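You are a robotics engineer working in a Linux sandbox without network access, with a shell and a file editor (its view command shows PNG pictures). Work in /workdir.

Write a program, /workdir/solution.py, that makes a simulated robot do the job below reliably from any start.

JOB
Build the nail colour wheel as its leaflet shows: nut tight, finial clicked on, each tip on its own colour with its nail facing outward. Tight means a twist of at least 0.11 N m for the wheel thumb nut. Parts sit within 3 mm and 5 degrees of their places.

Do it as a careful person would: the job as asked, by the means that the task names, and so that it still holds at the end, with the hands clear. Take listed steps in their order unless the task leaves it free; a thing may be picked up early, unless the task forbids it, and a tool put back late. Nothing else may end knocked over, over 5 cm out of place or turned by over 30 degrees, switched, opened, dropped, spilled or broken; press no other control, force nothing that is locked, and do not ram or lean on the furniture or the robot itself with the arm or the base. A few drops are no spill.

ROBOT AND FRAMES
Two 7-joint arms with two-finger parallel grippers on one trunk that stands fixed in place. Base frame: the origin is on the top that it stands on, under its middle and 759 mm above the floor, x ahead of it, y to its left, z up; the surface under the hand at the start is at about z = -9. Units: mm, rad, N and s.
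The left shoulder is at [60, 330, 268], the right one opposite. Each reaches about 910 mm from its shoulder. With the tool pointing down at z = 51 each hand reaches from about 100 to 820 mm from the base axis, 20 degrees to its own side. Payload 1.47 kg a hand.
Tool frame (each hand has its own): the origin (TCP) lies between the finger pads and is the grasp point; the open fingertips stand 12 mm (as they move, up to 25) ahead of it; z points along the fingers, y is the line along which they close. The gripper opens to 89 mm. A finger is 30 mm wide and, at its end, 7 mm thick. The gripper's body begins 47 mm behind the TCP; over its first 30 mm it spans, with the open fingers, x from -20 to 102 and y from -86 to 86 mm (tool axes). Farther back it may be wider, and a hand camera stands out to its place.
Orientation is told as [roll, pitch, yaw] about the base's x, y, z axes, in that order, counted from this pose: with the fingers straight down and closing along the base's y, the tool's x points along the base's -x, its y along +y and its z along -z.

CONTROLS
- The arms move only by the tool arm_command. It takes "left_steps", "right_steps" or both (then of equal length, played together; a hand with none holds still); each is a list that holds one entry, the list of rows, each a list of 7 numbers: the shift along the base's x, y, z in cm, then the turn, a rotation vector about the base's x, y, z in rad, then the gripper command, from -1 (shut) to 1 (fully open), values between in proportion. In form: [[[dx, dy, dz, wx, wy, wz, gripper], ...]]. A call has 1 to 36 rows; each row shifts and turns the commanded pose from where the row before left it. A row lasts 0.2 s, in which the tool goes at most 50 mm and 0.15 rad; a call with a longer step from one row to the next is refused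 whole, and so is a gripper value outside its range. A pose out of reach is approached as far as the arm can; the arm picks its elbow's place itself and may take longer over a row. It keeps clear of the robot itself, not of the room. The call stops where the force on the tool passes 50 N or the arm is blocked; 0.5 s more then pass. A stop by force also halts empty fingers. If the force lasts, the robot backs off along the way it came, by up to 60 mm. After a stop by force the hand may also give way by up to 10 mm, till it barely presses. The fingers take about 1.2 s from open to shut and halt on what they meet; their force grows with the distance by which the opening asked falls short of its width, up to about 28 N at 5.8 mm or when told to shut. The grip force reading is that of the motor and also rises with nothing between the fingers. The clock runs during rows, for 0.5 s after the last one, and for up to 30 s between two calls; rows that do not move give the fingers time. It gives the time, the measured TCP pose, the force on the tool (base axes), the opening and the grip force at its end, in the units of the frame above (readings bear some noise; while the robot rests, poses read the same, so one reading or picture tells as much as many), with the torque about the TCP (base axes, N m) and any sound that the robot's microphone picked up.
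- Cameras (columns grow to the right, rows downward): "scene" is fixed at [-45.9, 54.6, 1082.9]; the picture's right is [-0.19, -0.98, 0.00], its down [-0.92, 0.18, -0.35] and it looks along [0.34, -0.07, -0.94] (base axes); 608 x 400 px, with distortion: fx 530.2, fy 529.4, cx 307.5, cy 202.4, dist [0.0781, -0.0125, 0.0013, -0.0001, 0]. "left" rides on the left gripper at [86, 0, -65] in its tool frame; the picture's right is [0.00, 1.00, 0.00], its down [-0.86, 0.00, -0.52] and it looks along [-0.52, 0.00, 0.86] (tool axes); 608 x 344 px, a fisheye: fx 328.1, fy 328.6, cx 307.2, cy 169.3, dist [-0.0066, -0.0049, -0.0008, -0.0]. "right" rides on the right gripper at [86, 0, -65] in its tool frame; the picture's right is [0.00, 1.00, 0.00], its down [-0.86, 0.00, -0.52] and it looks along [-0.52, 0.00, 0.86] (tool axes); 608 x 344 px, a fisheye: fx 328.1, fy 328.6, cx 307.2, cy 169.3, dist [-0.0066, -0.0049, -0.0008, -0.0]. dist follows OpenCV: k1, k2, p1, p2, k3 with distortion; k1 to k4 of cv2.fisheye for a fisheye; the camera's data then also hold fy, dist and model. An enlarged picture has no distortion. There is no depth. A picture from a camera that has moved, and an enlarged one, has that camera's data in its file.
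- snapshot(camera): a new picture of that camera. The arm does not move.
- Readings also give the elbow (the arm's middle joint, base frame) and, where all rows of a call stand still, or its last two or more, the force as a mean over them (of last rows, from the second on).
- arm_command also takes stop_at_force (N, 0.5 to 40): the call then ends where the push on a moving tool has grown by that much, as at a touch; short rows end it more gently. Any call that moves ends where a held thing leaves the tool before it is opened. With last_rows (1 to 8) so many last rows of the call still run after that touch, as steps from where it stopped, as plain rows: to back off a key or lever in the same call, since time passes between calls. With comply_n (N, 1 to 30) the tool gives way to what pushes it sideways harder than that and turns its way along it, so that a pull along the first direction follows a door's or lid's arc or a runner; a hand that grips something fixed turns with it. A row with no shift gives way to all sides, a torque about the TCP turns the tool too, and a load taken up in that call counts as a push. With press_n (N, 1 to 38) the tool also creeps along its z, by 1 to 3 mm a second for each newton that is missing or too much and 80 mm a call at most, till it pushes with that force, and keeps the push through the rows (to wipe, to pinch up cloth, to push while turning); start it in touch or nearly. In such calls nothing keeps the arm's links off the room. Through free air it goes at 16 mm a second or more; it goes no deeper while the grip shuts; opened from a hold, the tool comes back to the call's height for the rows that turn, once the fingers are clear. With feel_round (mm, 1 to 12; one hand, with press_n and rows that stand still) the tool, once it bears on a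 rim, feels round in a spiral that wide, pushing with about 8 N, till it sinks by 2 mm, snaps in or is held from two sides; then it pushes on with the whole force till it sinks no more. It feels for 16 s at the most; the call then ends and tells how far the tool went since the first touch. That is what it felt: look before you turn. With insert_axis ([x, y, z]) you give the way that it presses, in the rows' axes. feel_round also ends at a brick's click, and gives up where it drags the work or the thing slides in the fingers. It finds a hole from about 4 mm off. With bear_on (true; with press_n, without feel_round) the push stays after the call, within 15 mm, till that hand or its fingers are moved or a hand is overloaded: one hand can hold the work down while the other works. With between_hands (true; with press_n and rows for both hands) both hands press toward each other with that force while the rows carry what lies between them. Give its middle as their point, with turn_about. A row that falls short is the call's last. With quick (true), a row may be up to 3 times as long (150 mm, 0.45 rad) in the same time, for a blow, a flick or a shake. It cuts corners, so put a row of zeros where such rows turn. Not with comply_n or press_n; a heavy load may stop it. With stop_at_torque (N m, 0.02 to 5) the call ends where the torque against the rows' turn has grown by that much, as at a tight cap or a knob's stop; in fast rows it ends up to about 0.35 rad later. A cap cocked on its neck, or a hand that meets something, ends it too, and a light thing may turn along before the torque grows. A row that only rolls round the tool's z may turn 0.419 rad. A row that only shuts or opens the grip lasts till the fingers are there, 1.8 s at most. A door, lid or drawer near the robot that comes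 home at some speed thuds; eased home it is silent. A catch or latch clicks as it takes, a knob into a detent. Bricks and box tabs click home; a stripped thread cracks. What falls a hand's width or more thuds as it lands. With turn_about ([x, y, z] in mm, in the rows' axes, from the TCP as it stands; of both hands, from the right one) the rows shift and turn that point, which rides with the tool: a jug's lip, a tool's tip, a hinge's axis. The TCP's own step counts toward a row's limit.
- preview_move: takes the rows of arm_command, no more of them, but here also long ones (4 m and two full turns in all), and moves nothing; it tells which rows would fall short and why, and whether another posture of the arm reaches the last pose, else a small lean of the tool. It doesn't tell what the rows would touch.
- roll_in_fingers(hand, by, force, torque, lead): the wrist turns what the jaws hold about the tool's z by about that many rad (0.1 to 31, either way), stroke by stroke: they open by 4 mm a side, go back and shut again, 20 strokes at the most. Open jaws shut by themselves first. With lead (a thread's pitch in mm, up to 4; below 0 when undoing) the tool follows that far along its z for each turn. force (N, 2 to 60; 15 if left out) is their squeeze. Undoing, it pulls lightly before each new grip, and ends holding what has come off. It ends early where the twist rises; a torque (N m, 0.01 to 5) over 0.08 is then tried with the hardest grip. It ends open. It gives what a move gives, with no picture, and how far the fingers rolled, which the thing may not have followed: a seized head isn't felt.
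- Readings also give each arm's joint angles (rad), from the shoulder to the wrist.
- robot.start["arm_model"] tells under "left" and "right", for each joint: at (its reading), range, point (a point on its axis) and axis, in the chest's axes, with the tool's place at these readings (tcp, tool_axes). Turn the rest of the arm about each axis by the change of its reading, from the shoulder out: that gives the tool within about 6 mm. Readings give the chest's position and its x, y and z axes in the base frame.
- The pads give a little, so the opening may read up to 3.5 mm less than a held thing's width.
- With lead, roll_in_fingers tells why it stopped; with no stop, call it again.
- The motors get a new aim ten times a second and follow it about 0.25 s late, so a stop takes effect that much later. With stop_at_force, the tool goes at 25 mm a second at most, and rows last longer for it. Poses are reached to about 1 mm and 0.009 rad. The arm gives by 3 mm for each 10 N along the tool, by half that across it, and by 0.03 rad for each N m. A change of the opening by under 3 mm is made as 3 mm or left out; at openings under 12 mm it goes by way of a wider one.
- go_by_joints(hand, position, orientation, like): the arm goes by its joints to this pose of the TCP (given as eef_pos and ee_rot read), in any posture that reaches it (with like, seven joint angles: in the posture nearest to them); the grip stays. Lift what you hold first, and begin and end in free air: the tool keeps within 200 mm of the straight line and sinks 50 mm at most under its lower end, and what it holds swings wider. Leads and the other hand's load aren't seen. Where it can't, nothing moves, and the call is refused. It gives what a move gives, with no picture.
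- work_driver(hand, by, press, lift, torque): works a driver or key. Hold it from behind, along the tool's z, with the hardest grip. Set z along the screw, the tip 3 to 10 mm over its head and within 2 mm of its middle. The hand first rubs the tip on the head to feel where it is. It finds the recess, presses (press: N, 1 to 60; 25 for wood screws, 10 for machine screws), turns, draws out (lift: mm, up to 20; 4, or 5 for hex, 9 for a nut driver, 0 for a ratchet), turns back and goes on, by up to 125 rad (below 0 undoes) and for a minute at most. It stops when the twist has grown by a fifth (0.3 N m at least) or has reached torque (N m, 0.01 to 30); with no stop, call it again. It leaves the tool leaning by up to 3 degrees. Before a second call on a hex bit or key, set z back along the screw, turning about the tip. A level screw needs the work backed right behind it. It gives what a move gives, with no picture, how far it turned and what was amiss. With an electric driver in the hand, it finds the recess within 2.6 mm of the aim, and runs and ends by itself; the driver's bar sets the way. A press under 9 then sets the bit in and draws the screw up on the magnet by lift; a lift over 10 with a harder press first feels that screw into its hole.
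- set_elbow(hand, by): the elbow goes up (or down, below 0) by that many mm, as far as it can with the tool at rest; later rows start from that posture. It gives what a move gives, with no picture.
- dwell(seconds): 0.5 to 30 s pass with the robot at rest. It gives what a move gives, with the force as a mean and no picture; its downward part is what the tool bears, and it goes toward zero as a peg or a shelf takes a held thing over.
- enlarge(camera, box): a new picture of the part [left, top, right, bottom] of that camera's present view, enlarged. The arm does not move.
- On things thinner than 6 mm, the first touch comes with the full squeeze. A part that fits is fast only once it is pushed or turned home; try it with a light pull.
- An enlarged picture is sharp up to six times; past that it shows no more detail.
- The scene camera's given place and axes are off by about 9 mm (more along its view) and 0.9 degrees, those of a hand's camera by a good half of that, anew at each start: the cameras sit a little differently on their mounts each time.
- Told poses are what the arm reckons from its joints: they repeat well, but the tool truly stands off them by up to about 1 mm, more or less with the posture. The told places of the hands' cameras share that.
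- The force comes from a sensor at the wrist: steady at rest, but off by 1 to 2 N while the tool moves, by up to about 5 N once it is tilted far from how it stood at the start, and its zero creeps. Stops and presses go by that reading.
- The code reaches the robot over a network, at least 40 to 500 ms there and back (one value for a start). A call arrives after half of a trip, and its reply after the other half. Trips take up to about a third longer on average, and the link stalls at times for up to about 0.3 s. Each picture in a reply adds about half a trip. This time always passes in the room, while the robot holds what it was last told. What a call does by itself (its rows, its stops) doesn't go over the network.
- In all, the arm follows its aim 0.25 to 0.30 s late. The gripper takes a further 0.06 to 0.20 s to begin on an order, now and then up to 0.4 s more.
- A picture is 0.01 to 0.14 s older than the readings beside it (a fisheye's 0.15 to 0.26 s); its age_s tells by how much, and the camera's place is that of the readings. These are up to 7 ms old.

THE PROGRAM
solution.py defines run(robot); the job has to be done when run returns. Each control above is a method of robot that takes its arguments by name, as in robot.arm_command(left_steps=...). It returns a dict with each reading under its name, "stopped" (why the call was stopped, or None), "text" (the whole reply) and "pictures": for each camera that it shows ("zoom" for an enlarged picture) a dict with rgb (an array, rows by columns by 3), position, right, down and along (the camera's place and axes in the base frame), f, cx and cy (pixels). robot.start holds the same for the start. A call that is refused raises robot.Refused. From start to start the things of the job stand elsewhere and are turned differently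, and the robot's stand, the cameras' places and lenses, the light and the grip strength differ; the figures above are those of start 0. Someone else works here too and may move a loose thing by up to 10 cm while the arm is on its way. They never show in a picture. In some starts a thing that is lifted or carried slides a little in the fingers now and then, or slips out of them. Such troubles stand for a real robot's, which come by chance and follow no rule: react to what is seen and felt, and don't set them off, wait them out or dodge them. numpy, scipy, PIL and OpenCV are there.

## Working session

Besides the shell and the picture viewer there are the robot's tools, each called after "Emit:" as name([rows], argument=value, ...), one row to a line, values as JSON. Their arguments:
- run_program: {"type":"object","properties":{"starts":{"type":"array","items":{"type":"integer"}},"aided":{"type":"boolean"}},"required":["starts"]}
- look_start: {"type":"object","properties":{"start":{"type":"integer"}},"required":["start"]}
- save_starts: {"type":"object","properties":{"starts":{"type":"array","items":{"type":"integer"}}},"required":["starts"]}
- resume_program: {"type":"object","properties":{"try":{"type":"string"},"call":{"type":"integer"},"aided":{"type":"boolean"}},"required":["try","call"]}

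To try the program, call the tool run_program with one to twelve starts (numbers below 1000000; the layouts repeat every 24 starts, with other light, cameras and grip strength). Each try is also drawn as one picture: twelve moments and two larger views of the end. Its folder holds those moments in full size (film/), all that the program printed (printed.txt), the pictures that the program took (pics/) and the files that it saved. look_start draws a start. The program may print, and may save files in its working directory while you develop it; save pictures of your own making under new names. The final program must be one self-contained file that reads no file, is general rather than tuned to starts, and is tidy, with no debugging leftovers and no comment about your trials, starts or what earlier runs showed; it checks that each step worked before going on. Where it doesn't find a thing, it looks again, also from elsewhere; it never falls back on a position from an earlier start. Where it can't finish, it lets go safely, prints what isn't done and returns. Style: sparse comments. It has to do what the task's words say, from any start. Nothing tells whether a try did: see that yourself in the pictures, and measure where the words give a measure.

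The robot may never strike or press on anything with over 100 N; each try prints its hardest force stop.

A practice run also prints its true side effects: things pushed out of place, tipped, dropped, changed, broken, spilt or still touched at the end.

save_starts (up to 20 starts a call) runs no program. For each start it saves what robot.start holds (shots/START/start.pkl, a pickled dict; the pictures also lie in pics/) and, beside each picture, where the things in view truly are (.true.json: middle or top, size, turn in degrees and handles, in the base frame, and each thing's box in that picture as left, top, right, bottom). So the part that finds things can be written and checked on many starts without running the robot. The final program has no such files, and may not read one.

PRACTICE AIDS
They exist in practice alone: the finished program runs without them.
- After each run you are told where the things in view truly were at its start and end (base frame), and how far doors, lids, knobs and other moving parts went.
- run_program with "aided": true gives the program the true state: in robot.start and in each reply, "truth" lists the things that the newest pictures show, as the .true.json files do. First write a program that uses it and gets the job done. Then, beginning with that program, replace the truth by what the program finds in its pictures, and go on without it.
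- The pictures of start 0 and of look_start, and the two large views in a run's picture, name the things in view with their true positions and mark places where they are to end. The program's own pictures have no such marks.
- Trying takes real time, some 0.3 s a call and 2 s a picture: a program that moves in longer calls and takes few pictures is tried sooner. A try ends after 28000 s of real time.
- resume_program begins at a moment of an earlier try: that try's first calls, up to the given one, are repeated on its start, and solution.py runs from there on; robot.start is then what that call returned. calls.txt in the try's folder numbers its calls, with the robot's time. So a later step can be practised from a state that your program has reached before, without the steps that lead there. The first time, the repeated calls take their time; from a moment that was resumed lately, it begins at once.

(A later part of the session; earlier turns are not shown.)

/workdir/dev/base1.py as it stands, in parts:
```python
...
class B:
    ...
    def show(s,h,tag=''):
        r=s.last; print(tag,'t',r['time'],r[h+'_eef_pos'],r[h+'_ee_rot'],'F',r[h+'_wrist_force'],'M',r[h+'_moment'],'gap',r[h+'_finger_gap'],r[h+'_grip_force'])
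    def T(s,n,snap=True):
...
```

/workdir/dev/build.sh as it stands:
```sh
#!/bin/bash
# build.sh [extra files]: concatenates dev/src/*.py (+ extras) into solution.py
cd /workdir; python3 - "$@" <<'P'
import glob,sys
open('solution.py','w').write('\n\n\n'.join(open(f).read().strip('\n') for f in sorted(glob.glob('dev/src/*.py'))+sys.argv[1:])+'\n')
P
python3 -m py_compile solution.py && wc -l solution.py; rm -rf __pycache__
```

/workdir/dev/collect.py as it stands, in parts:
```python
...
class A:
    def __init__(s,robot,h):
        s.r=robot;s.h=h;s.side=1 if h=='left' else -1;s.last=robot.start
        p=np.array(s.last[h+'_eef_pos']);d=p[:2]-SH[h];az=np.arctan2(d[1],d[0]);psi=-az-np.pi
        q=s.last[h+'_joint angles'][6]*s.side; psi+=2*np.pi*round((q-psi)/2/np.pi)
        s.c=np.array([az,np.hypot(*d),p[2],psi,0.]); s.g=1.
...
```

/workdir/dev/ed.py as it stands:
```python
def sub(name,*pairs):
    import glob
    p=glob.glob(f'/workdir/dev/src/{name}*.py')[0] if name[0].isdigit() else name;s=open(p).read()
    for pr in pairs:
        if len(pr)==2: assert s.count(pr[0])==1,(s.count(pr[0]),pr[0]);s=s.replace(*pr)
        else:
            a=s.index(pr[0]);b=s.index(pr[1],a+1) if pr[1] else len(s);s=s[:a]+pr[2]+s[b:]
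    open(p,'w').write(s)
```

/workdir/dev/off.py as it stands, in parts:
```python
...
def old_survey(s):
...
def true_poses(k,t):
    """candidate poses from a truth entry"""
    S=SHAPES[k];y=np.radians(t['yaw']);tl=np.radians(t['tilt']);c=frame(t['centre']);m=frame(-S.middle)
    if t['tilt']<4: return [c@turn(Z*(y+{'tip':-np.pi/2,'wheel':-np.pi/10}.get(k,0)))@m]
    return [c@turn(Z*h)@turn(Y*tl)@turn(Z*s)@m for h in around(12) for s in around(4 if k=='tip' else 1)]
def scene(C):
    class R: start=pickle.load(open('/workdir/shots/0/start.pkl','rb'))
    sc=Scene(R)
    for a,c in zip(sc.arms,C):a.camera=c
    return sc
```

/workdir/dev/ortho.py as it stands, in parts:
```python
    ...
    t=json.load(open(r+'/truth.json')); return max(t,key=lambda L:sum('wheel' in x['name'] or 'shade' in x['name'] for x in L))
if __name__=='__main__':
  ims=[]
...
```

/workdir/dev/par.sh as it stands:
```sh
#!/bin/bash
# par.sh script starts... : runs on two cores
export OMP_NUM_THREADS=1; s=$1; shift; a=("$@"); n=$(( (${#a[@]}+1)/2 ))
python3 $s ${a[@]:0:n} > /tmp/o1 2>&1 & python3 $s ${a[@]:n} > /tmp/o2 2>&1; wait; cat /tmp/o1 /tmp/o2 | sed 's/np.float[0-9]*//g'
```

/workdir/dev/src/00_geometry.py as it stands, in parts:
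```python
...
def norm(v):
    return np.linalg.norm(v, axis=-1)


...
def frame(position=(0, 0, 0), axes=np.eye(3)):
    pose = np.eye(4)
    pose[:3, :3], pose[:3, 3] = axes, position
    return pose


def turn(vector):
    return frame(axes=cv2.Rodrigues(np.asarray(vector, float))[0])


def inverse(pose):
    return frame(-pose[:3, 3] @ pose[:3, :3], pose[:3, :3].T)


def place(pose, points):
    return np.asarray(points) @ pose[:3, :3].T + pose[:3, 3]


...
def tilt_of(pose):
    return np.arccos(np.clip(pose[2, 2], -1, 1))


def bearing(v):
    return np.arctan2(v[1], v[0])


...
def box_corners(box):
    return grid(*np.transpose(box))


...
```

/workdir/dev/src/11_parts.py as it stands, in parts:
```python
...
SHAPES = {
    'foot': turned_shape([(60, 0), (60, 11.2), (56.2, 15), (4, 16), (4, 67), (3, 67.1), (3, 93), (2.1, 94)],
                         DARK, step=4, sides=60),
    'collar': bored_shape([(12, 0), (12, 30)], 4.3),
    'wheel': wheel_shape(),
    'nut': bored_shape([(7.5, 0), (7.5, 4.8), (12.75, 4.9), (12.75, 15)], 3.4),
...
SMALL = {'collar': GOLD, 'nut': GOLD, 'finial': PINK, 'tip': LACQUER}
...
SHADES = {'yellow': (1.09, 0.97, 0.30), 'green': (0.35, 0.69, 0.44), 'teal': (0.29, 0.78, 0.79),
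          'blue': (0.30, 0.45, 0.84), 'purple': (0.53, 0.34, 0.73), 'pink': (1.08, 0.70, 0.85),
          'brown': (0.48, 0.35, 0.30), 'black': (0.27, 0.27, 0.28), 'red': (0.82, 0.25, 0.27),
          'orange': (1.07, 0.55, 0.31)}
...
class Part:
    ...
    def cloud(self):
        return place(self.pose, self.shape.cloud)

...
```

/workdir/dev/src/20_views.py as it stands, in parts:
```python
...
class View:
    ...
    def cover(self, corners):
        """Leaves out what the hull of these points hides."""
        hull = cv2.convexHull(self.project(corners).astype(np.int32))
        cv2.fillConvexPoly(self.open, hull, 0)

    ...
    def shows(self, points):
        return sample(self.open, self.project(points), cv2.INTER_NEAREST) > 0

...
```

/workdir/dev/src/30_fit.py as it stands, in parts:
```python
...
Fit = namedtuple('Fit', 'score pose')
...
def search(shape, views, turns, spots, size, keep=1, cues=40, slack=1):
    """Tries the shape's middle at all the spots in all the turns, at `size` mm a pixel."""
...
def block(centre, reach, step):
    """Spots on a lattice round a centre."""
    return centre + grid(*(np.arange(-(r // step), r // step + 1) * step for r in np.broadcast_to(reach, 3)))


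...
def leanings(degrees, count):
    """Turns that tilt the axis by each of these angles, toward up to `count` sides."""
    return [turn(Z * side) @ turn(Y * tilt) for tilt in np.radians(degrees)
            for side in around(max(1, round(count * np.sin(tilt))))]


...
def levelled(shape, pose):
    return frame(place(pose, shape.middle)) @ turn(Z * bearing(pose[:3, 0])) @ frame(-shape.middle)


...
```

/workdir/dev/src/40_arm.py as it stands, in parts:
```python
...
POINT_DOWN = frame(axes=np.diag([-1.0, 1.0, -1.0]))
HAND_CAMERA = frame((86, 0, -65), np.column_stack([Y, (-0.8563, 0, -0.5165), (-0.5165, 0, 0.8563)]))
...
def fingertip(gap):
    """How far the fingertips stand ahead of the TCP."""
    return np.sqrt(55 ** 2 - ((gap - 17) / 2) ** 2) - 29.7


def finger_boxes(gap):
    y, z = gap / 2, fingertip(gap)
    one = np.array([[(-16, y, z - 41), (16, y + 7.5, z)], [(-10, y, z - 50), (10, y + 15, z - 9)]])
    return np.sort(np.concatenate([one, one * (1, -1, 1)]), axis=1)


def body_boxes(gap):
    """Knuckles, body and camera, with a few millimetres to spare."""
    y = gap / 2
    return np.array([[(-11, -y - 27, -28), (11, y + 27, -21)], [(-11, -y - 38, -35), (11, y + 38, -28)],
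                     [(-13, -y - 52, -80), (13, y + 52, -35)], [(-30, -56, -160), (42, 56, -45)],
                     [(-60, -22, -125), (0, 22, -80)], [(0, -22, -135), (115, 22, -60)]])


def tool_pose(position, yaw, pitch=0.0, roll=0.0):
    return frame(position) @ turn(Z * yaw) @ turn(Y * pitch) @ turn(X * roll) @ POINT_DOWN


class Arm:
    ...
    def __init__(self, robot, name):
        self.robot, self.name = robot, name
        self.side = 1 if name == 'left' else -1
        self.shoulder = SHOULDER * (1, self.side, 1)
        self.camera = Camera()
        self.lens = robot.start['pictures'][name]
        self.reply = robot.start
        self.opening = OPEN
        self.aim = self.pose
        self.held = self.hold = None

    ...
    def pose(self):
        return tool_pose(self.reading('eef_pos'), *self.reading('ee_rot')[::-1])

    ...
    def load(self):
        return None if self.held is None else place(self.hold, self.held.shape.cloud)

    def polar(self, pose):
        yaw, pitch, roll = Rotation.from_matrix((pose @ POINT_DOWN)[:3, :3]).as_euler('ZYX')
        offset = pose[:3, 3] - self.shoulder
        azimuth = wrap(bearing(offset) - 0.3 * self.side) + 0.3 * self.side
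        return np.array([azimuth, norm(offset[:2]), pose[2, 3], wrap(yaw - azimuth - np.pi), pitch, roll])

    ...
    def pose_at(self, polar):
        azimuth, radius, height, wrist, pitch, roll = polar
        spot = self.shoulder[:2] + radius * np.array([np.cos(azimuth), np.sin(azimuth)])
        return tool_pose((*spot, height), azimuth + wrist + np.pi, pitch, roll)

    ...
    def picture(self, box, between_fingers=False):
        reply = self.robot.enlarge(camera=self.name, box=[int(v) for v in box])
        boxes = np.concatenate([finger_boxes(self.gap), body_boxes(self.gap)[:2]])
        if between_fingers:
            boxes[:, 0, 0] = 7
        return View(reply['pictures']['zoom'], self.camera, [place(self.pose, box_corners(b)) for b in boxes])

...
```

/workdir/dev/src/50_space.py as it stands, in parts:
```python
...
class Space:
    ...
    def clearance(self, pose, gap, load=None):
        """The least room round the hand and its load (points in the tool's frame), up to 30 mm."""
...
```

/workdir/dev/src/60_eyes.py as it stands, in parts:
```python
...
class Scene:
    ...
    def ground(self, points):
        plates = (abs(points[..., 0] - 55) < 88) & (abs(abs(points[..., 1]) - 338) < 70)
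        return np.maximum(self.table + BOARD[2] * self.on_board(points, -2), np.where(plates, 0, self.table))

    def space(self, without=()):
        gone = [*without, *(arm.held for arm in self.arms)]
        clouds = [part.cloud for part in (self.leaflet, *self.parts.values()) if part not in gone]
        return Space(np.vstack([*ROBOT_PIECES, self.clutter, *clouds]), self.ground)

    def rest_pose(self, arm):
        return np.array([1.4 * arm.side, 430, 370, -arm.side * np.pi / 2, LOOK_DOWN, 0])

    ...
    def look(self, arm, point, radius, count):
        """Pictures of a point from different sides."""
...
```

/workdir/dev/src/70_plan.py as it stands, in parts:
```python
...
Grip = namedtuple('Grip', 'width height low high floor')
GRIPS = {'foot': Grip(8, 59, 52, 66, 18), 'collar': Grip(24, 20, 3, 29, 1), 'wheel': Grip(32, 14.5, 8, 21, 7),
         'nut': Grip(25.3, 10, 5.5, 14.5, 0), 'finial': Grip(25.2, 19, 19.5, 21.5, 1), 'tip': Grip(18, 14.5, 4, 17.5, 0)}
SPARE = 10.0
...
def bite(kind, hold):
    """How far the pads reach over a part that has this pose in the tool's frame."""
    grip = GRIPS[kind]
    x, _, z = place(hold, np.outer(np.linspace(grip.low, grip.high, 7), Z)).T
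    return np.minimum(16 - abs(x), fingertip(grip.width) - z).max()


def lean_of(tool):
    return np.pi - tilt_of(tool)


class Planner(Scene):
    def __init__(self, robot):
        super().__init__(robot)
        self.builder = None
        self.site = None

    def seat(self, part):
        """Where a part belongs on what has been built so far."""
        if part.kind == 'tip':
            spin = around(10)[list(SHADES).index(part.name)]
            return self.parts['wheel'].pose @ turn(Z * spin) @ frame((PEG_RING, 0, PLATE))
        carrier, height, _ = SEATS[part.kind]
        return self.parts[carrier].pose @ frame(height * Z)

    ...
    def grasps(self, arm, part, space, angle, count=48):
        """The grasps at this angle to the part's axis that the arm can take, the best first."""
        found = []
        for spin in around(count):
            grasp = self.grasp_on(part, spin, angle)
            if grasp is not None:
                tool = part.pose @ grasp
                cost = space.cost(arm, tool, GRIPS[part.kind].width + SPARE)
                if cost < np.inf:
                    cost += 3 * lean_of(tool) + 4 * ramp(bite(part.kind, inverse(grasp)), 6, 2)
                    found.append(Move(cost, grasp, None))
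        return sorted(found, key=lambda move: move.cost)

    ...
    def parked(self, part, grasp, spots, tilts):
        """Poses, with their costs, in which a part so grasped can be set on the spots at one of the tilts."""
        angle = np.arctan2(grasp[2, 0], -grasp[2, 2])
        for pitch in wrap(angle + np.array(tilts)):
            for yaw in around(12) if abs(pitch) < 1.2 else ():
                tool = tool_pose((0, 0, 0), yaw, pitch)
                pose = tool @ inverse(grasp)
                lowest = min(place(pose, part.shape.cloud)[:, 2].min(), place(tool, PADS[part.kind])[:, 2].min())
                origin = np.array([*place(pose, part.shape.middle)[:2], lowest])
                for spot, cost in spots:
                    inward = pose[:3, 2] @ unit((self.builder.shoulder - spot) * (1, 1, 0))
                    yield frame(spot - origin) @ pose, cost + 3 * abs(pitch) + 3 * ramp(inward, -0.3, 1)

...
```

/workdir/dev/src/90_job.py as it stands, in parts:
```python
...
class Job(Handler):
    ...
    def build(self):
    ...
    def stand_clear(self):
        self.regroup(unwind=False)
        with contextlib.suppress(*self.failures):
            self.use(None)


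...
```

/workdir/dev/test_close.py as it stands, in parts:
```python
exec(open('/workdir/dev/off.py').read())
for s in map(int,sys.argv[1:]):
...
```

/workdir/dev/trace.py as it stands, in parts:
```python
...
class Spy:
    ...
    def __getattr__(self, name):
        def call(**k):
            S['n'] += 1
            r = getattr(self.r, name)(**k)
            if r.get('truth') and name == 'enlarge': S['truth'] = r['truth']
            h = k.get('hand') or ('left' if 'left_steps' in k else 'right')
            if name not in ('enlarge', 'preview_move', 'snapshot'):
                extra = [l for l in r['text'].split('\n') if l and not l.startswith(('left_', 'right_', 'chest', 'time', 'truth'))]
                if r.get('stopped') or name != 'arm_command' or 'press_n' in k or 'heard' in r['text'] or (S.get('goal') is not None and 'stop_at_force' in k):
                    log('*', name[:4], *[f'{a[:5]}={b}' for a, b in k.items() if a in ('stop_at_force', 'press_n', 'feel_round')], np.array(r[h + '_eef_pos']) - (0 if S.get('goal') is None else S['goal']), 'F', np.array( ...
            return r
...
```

```bash
cd /workdir && PYTHONPATH=dev python3 - <<'E'
from ed import sub
sub('60',("(690, 1190, 0), 10)","(690, 1190, 0), 12)"))
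E
cat > dev/mkworlds.py <<'E'
exec(open('/workdir/dev/off.py').read())
K={'wheel foot':'foot','wheel collar':'collar','shade wheel':'wheel','wheel thumb nut':'nut','wheel finial':'finial','shade tip':'tip'}
os.makedirs('/workdir/dev/worlds',exist_ok=True)
for s in map(int,sys.argv[1:]):
    V,C,P,T=old_survey(s);sc=scene(C)
    for v in V:
        for b in np.concatenate([finger_boxes(89),body_boxes(89)[:2]]): v.cover(place(v.told@inverse(HAND_CAMERA),box_corners(b)))
    sc.sweep=lambda:V;sc.hunt=lambda *a:0;calibrate_on_scene=lambda *a:P
    sc.survey();names=list(SHADES);np.random.RandomState(s).shuffle(names);W={k:p.pose for k,p in sc.parts.items()};o=[]
    for t in T:
        k=K.get(t['name'])
        if k not in SMALL: continue
        ps=true_poses(k,t);c=np.array(t['centre']);p=ps[0]
        if len(ps)>1:
            near=sorted((v for v in V if v.shows(c)),key=lambda v:norm(v.eye-c))[:4]
            p=search(SHAPES['blank tip' if k=='tip' else k],near,leanings([t['tilt']],90),block(c,2,1),1.0)[0].pose
            p=frame(c-place(p,SHAPES[k].middle))@p;o.append((k,t['tilt']))
        W[names.pop() if k=='tip' else k]=p
    for k in('foot','wheel'):
        if tilt_of(W[k])<0.05: W[k]=levelled(SHAPES[k],W[k])
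    pickle.dump(dict(parts=W,table=sc.table,board=sc.board,leaflet=sc.leaflet.pose,clutter=sc.clutter),open(f'/workdir/dev/worlds/{s}.pkl','wb'))
    B=sc.board if place(inverse(sc.board),sc.leaflet.middle)[1]>0 else sc.board@turn(Z*np.pi);I=inverse(B)
    tall=sc.clutter[sc.clutter[:,2]>50]
    print(s,len(W),'base',I[:2,3].round(),round(np.degrees(bearing(I[:3,0]))),'tall',len(tall),np.unique((place(I,tall)/100).round().astype(int),axis=0).tolist()[:4],round(np.degrees(tilt_of(W['foot']))))
E
dev/par.sh dev/mkworlds.py $(seq 24 47)
cat > dev/mock.py <<'E'
"""planner test without physics or pictures: mock.py START[:OTHER] (OTHER = robot stand of another start)"""
exec(open('/workdir/dev/off.py').read())
START=pickle.load(open('/workdir/shots/0/start.pkl','rb'))
def canon(W): return W['board'] if place(inverse(W['board']),W['leaflet'][:3,3])[1]>0 else W['board']@turn(Z*np.pi)
def world(a):
    a=a.split(':');W=pickle.load(open(f'/workdir/dev/worlds/{a[0]}.pkl','rb'))
    if len(a)>1:
        M=canon(world(a[1]))@inverse(canon(W));M[2,3]=0
        W=dict(parts={k:M@p for k,p in W['parts'].items()},table=W['table'],board=M@W['board'],leaflet=M@W['leaflet'],clutter=place(M,W['clutter']))
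    return W
class R:
    Refused=KeyError;start=START
    def __init__(s): s.r={k:v for k,v in START.items() if k!='pictures'};s.r.update(stopped=None,text='rose to the torque snap');s.t=0
    def put(s,h,p):
        s.r[h+'_eef_pos']=p[:3,3];s.r[h+'_ee_rot']=Rotation.from_matrix((p@POINT_DOWN)[:3,:3]).as_euler('ZYX')[::-1]
        a=J.arms[h=='right'];s.r[h+'_joint angles']=[0]*6+[a.side*a.polar(p)[3]]
    def arm_command(s,**k):
        h='left' if 'left_steps' in k else 'right';p=tool_pose(s.r[h+'_eef_pos'],*s.r[h+'_ee_rot'][::-1])
        for r in k[h+'_steps'][0]:
            assert norm(np.array(r[:3]))<=5 and norm(np.array(r[3:6]))<=.15 and abs(r[6])<=1,r
            p=frame(p[:3,3]+10*np.array(r[:3]),(turn(r[3:6])@p)[:3,:3]);s.t+=.2
        s.put(h,p);g=(r[6]+1)/2*89
        if g<1 and s.r[h+'_finger_gap']>1: g=0 if not s.w else s.w
        s.r[h+'_finger_gap']=g;s.t+=.8;return dict(s.r)
    def preview_move(s,**k): return s.r
    def enlarge(s,**k): return dict(pictures=dict(zoom=START['pictures']['left']))
    def roll_in_fingers(s,**k): J.parts['nut'].pose=J.seat(J.parts['nut']);return dict(s.r)
    def go_by_joints(s,**k): return dict(s.r)
refine=lambda shape,pose,*a,**k:Fit(.6,pose);wheel_misfit=lambda *a:0
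class M(Job):
    def survey(j):
        j.parts={k:Part(k,p) for k,p in W['parts'].items()};j.table,j.board,j.clutter=W['table'],W['board'],W['clutter'];j.leaflet=Part('leaflet',W['leaflet'])
        for a in j.arms: rb.put(a.name,a.pose_at(j.rest_pose(a)));a.reply=dict(rb.r);a.aim=a.pose
    def seek(j,*a): pass
    def examine(j,arm,point,kind=None,**k):
        p=min(j.parts.values(),key=lambda p:norm(p.middle-point));n=len(j.look(arm,point,40,3))
        if n<3: O.append(f'views{n}')
        return p
    def pick(j,arm,part,g):
        rb.w=GRIPS[part.kind].width;t=part.pose@g;c=j.space([part]).clearance(t,rb.w+SPARE)
        j.note=f"{part.kind[:3]}{np.degrees(tilt_of(part.pose)):.0f}{'' if arm is j.builder else '*'}(r{arm.polar(part.pose)[1]:.0f} l{np.degrees(lean_of(t)):.0f} b{bite(part.kind,inverse(g)):.1f} c{c:.0f})";j.odd=lean_of(t)>.1 or c<4
        Job.pick(j,arm,part,g)
    def set_down(j,arm,goal):
        p=arm.held;l=lean_of(goal@inverse(arm.hold));Job.set_down(j,arm,goal);rb.w=0
        p.pose=levelled(p.shape,goal) if tilt_of(goal)<.4 else goal;d=(p.cloud[:,2]-j.ground(p.cloud)).min();p.pose=frame(-d*Z)@p.pose
        O.append(j.note+f">{np.degrees(tilt_of(goal)):.0f}/l{np.degrees(l):.0f}"+(f'/drop{d:.0f}' if d>1 else ''))
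    def mount(j,arm,goal):
        p=arm.held;j.mc.append(j.space().clearance(goal@inverse(arm.hold),rb.w+SPARE));Job.mount(j,arm,goal);rb.w=0;p.pose=goal
        if j.odd: O.append(j.note)
if __name__=='__main__':
  for a in sys.argv[1:]:
    W=world(a);rb=R();rb.w=0;J=M(rb);J.mc=[];O=[];t0=time.time();_p=print;print=lambda *x:O.append('['+x[0][14:]+']') if '['+x[0][14:]+']' not in O else 0
    try: J.build();J.stand_clear()
    except Trouble as e: O.append(str(e))
    print=_p;print(a,len(J.stack),f'{time.time()-t0:.0f}s/{rb.t:.0f}',f'mc{min(J.mc,default=0):.0f}',*O,flush=True)
E
dev/par.sh dev/mock.py 39 33
```

```text
24 15 base [-501.  -35.] 38 tall 0 [] 0
25 15 base [-526.  111.] -42 tall 0 [] 0
26 15 base [-474.  -99.] 45 tall 0 [] 0
27 15 base [ 389. -242.] 103 tall 0 [] 0
28 15 base [-438.  -18.] 31 tall 0 [] 0
29 15 base [ 404. -275.] 89 tall 0 [] 0
30 15 base [673. -17.] 149 tall 0 [] 0
31 15 base [-459.  -15.] 36 tall 0 [] 7
32 15 base [-469.  -58.] 42 tall 0 [] 0
33 15 base [495. -79.] 140 tall 0 [] 0
34 14 base [483. -72.] 131 tall 0 [] 0
35 15 base [ 391. -295.] 93 tall 0 [] 0
36 15 base [511. -85.] 140 tall 0 [] 0
37 15 base [-453. -116.] 51 tall 0 [] 0
38 15 base [-495.  -68.] 37 tall 0 [] 0
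39 15 base [-480.  -46.] 33 tall 0 [] 0
40 15 base [-453.  -25.] 43 tall 0 [] 0
41 15 base [-511.  -37.] 41 tall 0 [] 7
42 15 base [ 399. -272.] 96 tall 0 [] 0
43 15 base [ 376. -300.] 97 tall 0 [] 0
44 15 base [-516.  -58.] 37 tall 0 [] 0
45 15 base [-485.  -73.] 44 tall 0 [] 0
46 15 base [-209. -278.] 78 tall 0 [] 0
47 15 base [-520.  -38.] 37 tall 0 [] 0
39 15 22s/709 mc3 nut0(r296 l8 b11.5 c21)>0/l8 foo0(r304 l0 b14.0 c30)>0/l0 col0(r426 l20 b12.9 c11) whe0(r227 l20 b10.1 c30) fin79(r538 l39 b5.5 c23)>0/l45 tip0(r744 l20 b9.8 c30) tip0(r708 l10 b10.0 c30)
/workdir/dev/src/80_hands.py:194: UserWarning: Gimbal lock detected. Setting third angle to zero since it is not possible to uniquely determine all angles.
  self.pick(arm, part, move.grasp)
33 15 31s/962 mc4 col90(r426 l60 b5.8 c14)>0/l30 col0(r342 l20 b12.9 c30) whe0(r574 l20 b10.1 c30) fin79(r455 l11 b6.4 c16)>0/l67 tip0(r242 l10 b10.0 c13) tip0(r252 l10 b10.0 c26) tip90(r187 l23 b4.0 c30)>90/l22 tip90(r318 l54 b2.3 c6)>0/l37 tip90*(r625 l0 b4.4 c5)>90/l0 tip90(r307 l53 b5.5 c15)>0/l37 tip90(r310 l52 b4.1 c9)>90/l53 tip90(r335 l30 b3.9 c16)>0/l60 tip0*(r481 l20 b9.3 c30)
```

```bash
cd /workdir && PYTHONPATH=dev python3 - <<'E'
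from ed import sub
sub('40',("def finger_boxes","def tool_pose",'''def paired(boxes):
    return np.sort(np.concatenate([boxes, np.multiply(boxes, (1, -1, 1))]), axis=1)


def finger_boxes(gap):
    """Pads, back plates and knuckles, as opposite corners in the tool's frame."""
    y, z = gap / 2, fingertip(gap)
    return paired([[(-16, y, z - 41), (16, y + 7.5, z)], [(-10, y, z - 50), (10, y + 15, z - 9)],
                   [(-11, y, -28), (11, y + 27, -21)], [(-11, y, -35), (11, y + 38, -28)]])


def body_boxes(gap):
    """Links, body and camera, with a few millimetres to spare."""
    return np.array([*paired([[(-13, 10, -80), (13, gap / 2 + 52, -35)]]), [(-30, -56, -160), (42, 56, -45)],
                     [(-60, -22, -125), (0, 22, -80)], [(0, -22, -135), (115, 22, -60)]])


'''),("np.concatenate([finger_boxes(self.gap), body_boxes(self.gap)[:2]])","finger_boxes(self.gap)"))
sub('70',("Grip(24, 20, 3, 29, 1)","Grip(24, 24, 3, 29, 1)"),("cost += 3 * lean_of(tool) +","cost += lean_cost(lean_of(tool)) +"),("cost + 3 * abs(pitch) +","cost + lean_cost(pitch) +"),
("class Planner",'''def lean_cost(lean):
    return 3 * abs(lean) + lean ** 2


class Planner'''))
sub('dev/mock.py',("arm.polar(part.pose)","arm.polar(frame(part.middle))"))
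E
dev/par.sh dev/mock.py $(seq 24 47)
```

```text
24 1 5s/34 mc0 [the collar cannot be reached]
25 15 33s/790 mc4 whe0(r328 l10 b11.9 c30) nut53(r484 l19 b6.3 c9)>0/l38 fin79(r290 l34 b6.9 c15)>0/l45 tip92(r604 l26 b2.7 c20)>0/l67 tip90(r704 l7 b3.3 c5)>90/l0 tip90(r412 l60 b6.6 c22)>0/l30 tip0(r697 l10 b10.0 c30) tip0(r717 l10 b10.0 c30) tip0(r716 l10 b10.0 c30)
26 15 34s/798 mc5 tip0(r383 l0 b10.0 c15)>0/l0 tip0(r411 l0 b10.0 c30)>0/l0 foo0(r280 l0 b14.0 c30)>0/l0 col0(r301 l10 b11.9 c16) whe0(r241 l20 b10.1 c18) nut11*(r635 l8 b6.5 c13) fin79(r346 l27 b6.2 c30)>0/l53 tip0(r700 l10 b10.0 c30) tip92(r506 l54 b5.0 c25)>0/l37
27 15 29s/839 mc3 col0(r289 l0 b12.0 c17)>0/l0 fin79(r398 l26 b7.6 c16)>0/l53 foo0(r280 l0 b14.0 c30)>0/l0 nut0(r173 l20 b9.6 c6) tip0(r264 l20 b9.8 c15) tip0(r240 l10 b10.0 c9) tip0(r378 l30 b10.2 c7)>0/l30 tip90(r471 l38 b3.4 c4)>0/l53 tip0*(r540 l20 b9.8 c3) [no clear way for the arm] tip0(r228 l10 b10.0 c30)
28 15 33s/790 mc4 tip0(r287 l8 b10.0 c17)>0/l8 fin79(r441 l12 b7.4 c7)>79/l12 whe0(r265 l10 b11.9 c30) fin79(r490 l20 b5.9 c11)>0/l60 tip91(r338 l61 b6.4 c12)>0/l30 tip90(r668 l17 b2.6 c5)>11/l64/drop1
29 0 57s/328 mc0 [the wheel cannot be reached] [the way for the foot is not free]
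30 3 12s/204 mc10 tip0(r553 l0 b3.6 c15)>0/l0 tip0(r501 l0 b3.6 c14)>0/l0 whe0(r729 l10 b11.9 c30) [the nut cannot be reached]
31 4 19s/288 mc4 tip0(r355 l0 b10.0 c30)>0/l0 nut0(r302 l0 b6.8 c30)>0/l0 foo7(r274 l9 b13.8 c30)>0/l15 col0(r228 l20 b11.7 c30) whe0(r237 l20 b10.1 c17) [the finial cannot be reached]
32 15 38s/856 mc4 col0(r273 l10 b11.9 c17) tip0(r314 l0 b10.0 c14)>0/l0 whe0(r211 l20 b10.1 c30) nut0(r250 l10 b11.4 c12) fin77(r412 l18 b7.5 c10)>0/l60 tip90(r514 l30 b7.9 c28)>0/l60 tip91(r288 l53 b10.1 c23)>0/l37 tip90(r359 l53 b10.1 c30)>0/l37 tip0(r711 l10 b10.0 c30) tip91(r186 l57 b6.5 c14)>0/l37
33 15 37s/1001 mc5 col90(r421 l60 b5.8 c14)>0/l30 fin79(r463 l11 b6.4 c16)>0/l67 tip0(r242 l10 b10.0 c13) tip0(r252 l10 b10.0 c27) tip90(r163 l23 b4.0 c30)>90/l22 tip90(r337 l30 b3.9 c8)>0/l60 tip90*(r640 l0 b4.4 c6)>90/l0 tip90(r326 l53 b5.5 c15)>0/l37 tip90(r325 l52 b4.1 c9)>90/l53 tip90(r350 l30 b3.9 c16)>0/l60 tip0*(r481 l10 b10.0 c30)
34 12 51s/880 mc4 col0(r375 l0 b12.0 c30)>0/l0 foo0(r248 l15 b13.8 c30)>0/l15 nut0(r293 l10 b11.4 c30) fin77(r375 l26 b6.7 c9)>79/l11 fin79(r502 l18 b4.1 c5)>0/l68 tip0(r195 l15 b9.9 c19)>0/l15 [the yellow is not to be seen] tip0(r251 l10 b10.0 c30) tip0(r159 l22 b9.8 c20)>0/l22 tip0(r117 l38 b10.1 c12)>0/l37 tip0*(r641 l10 b10.0 c30) [no clear way for the arm]
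35 15 24s/798 mc3 foo0(r194 l15 b13.8 c30)>0/l15 col0(r283 l10 b11.9 c30) nut0(r210 l20 b10.6 c12) fin79*(r676 l19 b7.5 c15)>0/l60 tip0(r212 l30 b11.4 c16)>0/l30 tip0(r193 l20 b9.8 c14) tip0(r232 l10 b10.0 c14) tip0(r375 l20 b9.8 c5) tip91(r496 l31 b5.4 c22)>0/l60 tip0(r251 l10 b10.0 c30) tip0(r254 l10 b10.0 c10)
36 15 36s/842 mc3 col0(r289 l10 b11.9 c30) tip0(r339 l8 b10.0 c15)>0/l7 nut0(r426 l0 b11.5 c30)>0/l0 fin78(r650 l48 b7.6 c28)>0/l30 tip0(r238 l10 b10.0 c30) tip0(r163 l22 b9.8 c16)>0/l22 tip92(r442 l32 b6.3 c17)>0/l60 tip0(r243 l10 b10.0 c12) tip0*(r586 l20 b9.8 c30)
37 15 29s/871 mc4 tip0(r319 l0 b10.0 c30)>0/l0 foo0(r237 l15 b13.8 c30)>0/l15 whe0(r230 l20 b10.1 c22) fin79*(r576 l18 b2.8 c7)>0/l67 tip91(r279 l23 b3.2 c8)>0/l68 tip90(r414 l60 b5.3 c14)>0/l30 tip91(r620 l16 b3.9 c30)>11/l64/drop1
38 4 22s/262 mc4 col0(r288 l10 b11.9 c30) tip0(r364 l0 b10.0 c21)>0/l0 nut0(r320 l8 b9.5 c13)>0/l8 whe0(r266 l10 b11.9 c18) [the finial cannot be reached]
39 15 24s/713 mc3 nut0(r296 l8 b11.5 c21)>0/l8 foo0(r304 l0 b14.0 c30)>0/l0 whe0(r227 l20 b10.1 c30) fin79(r542 l39 b5.5 c23)>0/l45 tip0(r744 l20 b9.8 c30) tip0(r708 l10 b10.0 c30)
40 0 120s/314 mc0 [the finial cannot be reached] [the way for the foot is not free]
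41 4 16s/229 mc4 foo7(r196 l25 b12.5 c30)>0/l30 whe0(r217 l20 b10.1 c30) [the finial cannot be reached]
42 15 18s/728 mc3 foo0(r277 l0 b14.0 c30)>0/l0 col0(r204 l20 b11.7 c18) nut0(r233 l10 b11.4 c15) fin79(r360 l24 b7.0 c6)>0/l67 tip0(r199 l20 b9.8 c13) tip0(r232 l10 b10.0 c13) tip0(r189 l20 b9.8 c13) tip91(r481 l31 b7.9 c22)>0/l60 tip0(r183 l20 b9.8 c30)
43 15 30s/869 mc4 foo0(r306 l0 b14.0 c30)>0/l0 col0(r226 l20 b11.7 c18) nut0(r273 l10 b7.5 c18) fin79(r397 l4 b6.8 c7)>79/l4 fin79(r385 l34 b6.4 c15)>0/l45 tip0(r329 l10 b10.0 c14) tip0(r274 l10 b10.0 c30) tip0(r446 l10 b6.5 c23) tip0(r234 l10 b10.0 c17) tip91(r192 l21 b3.6 c30)>90/l22 tip90(r350 l60 b6.6 c14)>0/l30 tip0(r199 l45 b5.4 c16)>0/l45
44 3 12s/189 mc10 col0(r275 l10 b11.9 c25) tip0(r441 l0 b2.4 c14)>0/l0 [the finial cannot be reached] [the nut cannot be reached]
45 15 21s/655 mc4 whe0(r230 l20 b10.1 c28) nut0(r228 l10 b11.4 c10) fin79(r493 l11 b7.4 c14)>0/l68
46 15 25s/802 mc3 col90(r515 l0 b7.0 c30)>90/l0 col90(r428 l31 b7.0 c11)>0/l60 whe0(r262 l10 b11.9 c30) nut0(r676 l10 b8.1 c21) fin79(r667 l14 b4.5 c10)>0/l68 tip0(r705 l10 b10.0 c15) tip0*(r214 l20 b9.8 c14) tip0*(r230 l10 b10.0 c30) tip0*(r255 l10 b10.0 c30)
47 15 27s/745 mc4 col0(r235 l20 b11.7 c26) whe0(r193 l20 b10.1 c30) fin180*(r489 l60 b5.6 c6)>79/l41/drop2 fin79(r285 l27 b7.1 c30)>0/l53 tip0(r759 l15 b9.9 c17)>0/l15 tip0(r702 l10 b10.0 c22) tip0(r725 l10 b10.0 c30)
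```

```bash
cd /workdir && dev/build.sh dev/trace.py
```

```text
1967 solution.py
```

Emit:
run_program(starts=[39,33,45], aided=true)

```text
start 39: the program ran to its end; ended at 1499 s after 938 calls; force stops 0; side effects: none; picture: runs/019_start39/film.png
truly, at the start (base frame, mm): wheel foot middle [355.0, -261.0, 51.0], turned 43.0 degrees; wheel collar middle [484.0, -373.0, 19.0], turned -74.0 degrees; shade wheel middle [160.0, -128.0, 15.0], turned 63.0 degrees; shade tip middle [524.0, -397.0, 29.0], turned -36.0 degrees; shade tip middle [785.0, -496.0, 21.0], turned -176.0 degrees; shade tip middle [677.0, -302.0, 29.0], turned 123.0 degrees; shade tip middle [685.0, -405.0, 29.0], turned -114.0 degrees; shade tip middle [531.0, -354.0, 29.0], turned -52.0 degrees; shade tip middle [768.0, -355.0, 29.0], turned -89.0 degrees; shade tip middle [595.0, -404.0, 29.0], turned -32.0 degrees; shade tip middle [645.0, -388.0, 29.0], turned 49.0 degrees; shade tip middle [641.0, -573.0, 21.0], turned -116.0 degrees; shade tip middle [493.0, -299.0, 29.0], turned -62.0 degrees; wheel thumb nut middle [302.0, -160.0, 12.0], turned -33.0 degrees; wheel finial middle [600.0, -281.0, 16.0], turned -105.0 degrees; colour wheel leaflet middle [521.0, -21.0, 129.0], turned -32.0 degrees
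truly, at the end (base frame, mm): wheel foot middle [368.0, -236.0, 51.0], turned 38.0 degrees; wheel collar middle [368.0, -235.0, 35.0], turned -64.0 degrees; shade wheel middle [368.0, -236.0, 61.0], turned 30.0 degrees; shade tip middle [401.0, -291.0, 80.0], turned 33.0 degrees; shade tip middle [427.0, -261.0, 80.0], turned 65.0 degrees; shade tip middle [431.0, -222.0, 80.0], turned 102.0 degrees; shade tip middle [412.0, -188.0, 80.0], turned 137.0 degrees; shade tip middle [375.0, -172.0, 80.0], turned 173.0 degrees; shade tip middle [336.0, -180.0, 80.0], turned -149.0 degrees; shade tip middle [310.0, -210.0, 80.0], turned -113.0 degrees; shade tip middle [306.0, -249.0, 80.0], turned -81.0 degrees; shade tip middle [326.0, -283.0, 80.0], turned -42.0 degrees; shade tip middle [362.0, -299.0, 80.0], turned -5.0 degrees; wheel thumb nut middle [368.0, -236.0, 80.0], turned -169.0 degrees; wheel finial middle [368.0, -236.0, 105.0], turned 125.0 degrees
Trying again: the collar did not go on
The colour wheel is built.

start 33: the program ran to its end; ended at 1786 s after 1188 calls; force stops 0; side effects: none; picture: runs/019_start33/film.png
truly, at the start (base frame, mm): wheel foot middle [382.0, 281.0, 55.0], turned 155.0 degrees; wheel collar middle [461.0, 459.0, 11.0], turned 34.0 degrees; shade wheel middle [607.0, 505.0, 19.0], turned -87.0 degrees; shade tip middle [88.0, 6.0, 9.0], turned 132.0 degrees; shade tip middle [128.0, 182.0, 9.0], turned -141.0 degrees; shade tip middle [248.0, 177.0, 33.0], turned 96.0 degrees; shade tip middle [472.0, 362.0, 33.0], turned 156.0 degrees; shade tip middle [236.0, 285.0, 9.0], turned 38.0 degrees; shade tip middle [220.0, -44.0, 33.0], turned 141.0 degrees; shade tip middle [214.0, 131.0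, 33.0], turned 52.0 degrees; shade tip middle [249.0, 36.0, 33.0], turned 166.0 degrees; shade tip middle [51.0, 151.0, 25.0], turned -166.0 degrees; shade tip middle [176.0, -19.0, 33.0], turned -176.0 degrees; wheel thumb nut middle [527.0, 362.0, 15.0], turned -139.0 degrees; wheel finial middle [522.0, 300.0, 20.0], turned 120.0 degrees; colour wheel leaflet middle [576.0, 82.0, 133.0], turned -142.0 degrees
truly, at the end (base frame, mm): wheel foot middle [373.0, 284.0, 55.0], turned 164.0 degrees; wheel collar middle [373.0, 283.0, 39.0], turned 175.0 degrees; shade wheel middle [373.0, 284.0, 65.0], turned -106.0 degrees; shade tip middle [311.0, 301.0, 84.0], turned -106.0 degrees; shade tip middle [313.0, 262.0, 84.0], turned -71.0 degrees; shade tip middle [337.0, 231.0, 84.0], turned -34.0 degrees; shade tip middle [374.0, 220.0, 84.0], turned 4.0 degrees; shade tip middle [412.0, 233.0, 84.0], turned 36.0 degrees; shade tip middle [434.0, 266.0, 84.0], turned 74.0 degrees; shade tip middle [433.0, 306.0, 84.0], turned 110.0 degrees; shade tip middle [408.0, 337.0, 84.0], turned 147.0 degrees; shade tip middle [370.0, 348.0, 84.0], turned -177.0 degrees; shade tip middle [333.0, 334.0, 84.0], turned -142.0 degrees; wheel thumb nut middle [373.0, 284.0, 84.0], turned 94.0 degrees; wheel finial middle [373.0, 284.0, 108.0], turned -1.0 degrees
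Trying again: the tip has moved
Trying again: the tip was no longer in its place
The colour wheel is built.

start 45: the program ran to its end; ended at 1572 s after 885 calls; force stops 0; side effects: none; picture: runs/019_start45/film.png
truly, at the start (base frame, mm): wheel foot middle [386.0, -227.0, 47.0], turned -132.0 degrees; wheel collar middle [390.0, -403.0, 15.0], turned -123.0 degrees; shade wheel middle [153.0, -121.0, 11.0], turned -127.0 degrees; shade tip middle [611.0, -478.0, 25.0], turned -27.0 degrees; shade tip middle [452.0, -622.0, 17.0], turned 35.0 degrees; shade tip middle [563.0, -406.0, 25.0], turned 2.0 degrees; shade tip middle [673.0, -436.0, 25.0], turned -61.0 degrees; shade tip middle [715.0, -501.0, 25.0], turned 135.0 degrees; shade tip middle [466.0, -330.0, 25.0], turned -73.0 degrees; shade tip middle [546.0, -547.0, 25.0], turned -81.0 degrees; shade tip middle [360.0, -347.0, 25.0], turned 46.0 degrees; shade tip middle [572.0, -519.0, 25.0], turned 164.0 degrees; shade tip middle [496.0, -412.0, 25.0], turned 123.0 degrees; wheel thumb nut middle [251.0, -206.0, 8.0], turned 0.0 degrees; wheel finial middle [553.0, -328.0, 12.0], turned 22.0 degrees; colour wheel leaflet middle [546.0, -108.0, 125.0], turned -40.0 degrees
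truly, at the end (base frame, mm): wheel foot middle [386.0, -228.0, 47.0], turned -132.0 degrees; wheel collar middle [386.0, -228.0, 31.0], turned -55.0 degrees; shade wheel middle [386.0, -227.0, 57.0], turned 135.0 degrees; shade tip middle [432.0, -182.0, 76.0], turned 136.0 degrees; shade tip middle [396.0, -164.0, 76.0], turned 171.0 degrees; shade tip middle [358.0, -170.0, 76.0], turned -153.0 degrees; shade tip middle [330.0, -198.0, 76.0], turned -117.0 degrees; shade tip middle [323.0, -237.0, 76.0], turned -82.0 degrees; shade tip middle [341.0, -272.0, 76.0], turned -48.0 degrees; shade tip middle [376.0, -290.0, 76.0], turned -9.0 degrees; shade tip middle [415.0, -284.0, 76.0], turned 27.0 degrees; shade tip middle [443.0, -256.0, 76.0], turned 63.0 degrees; shade tip middle [450.0, -217.0, 76.0], turned 99.0 degrees; wheel thumb nut middle [386.0, -228.0, 76.0], turned -45.0 degrees; wheel finial middle [386.0, -228.0, 100.0], turned -170.0 degrees
Trying again: the fingers met something on their way to the tip
Trying again: the fingers met something on their way to the tip
Trying again: the arm fell short of its pose
The colour wheel is built.
```

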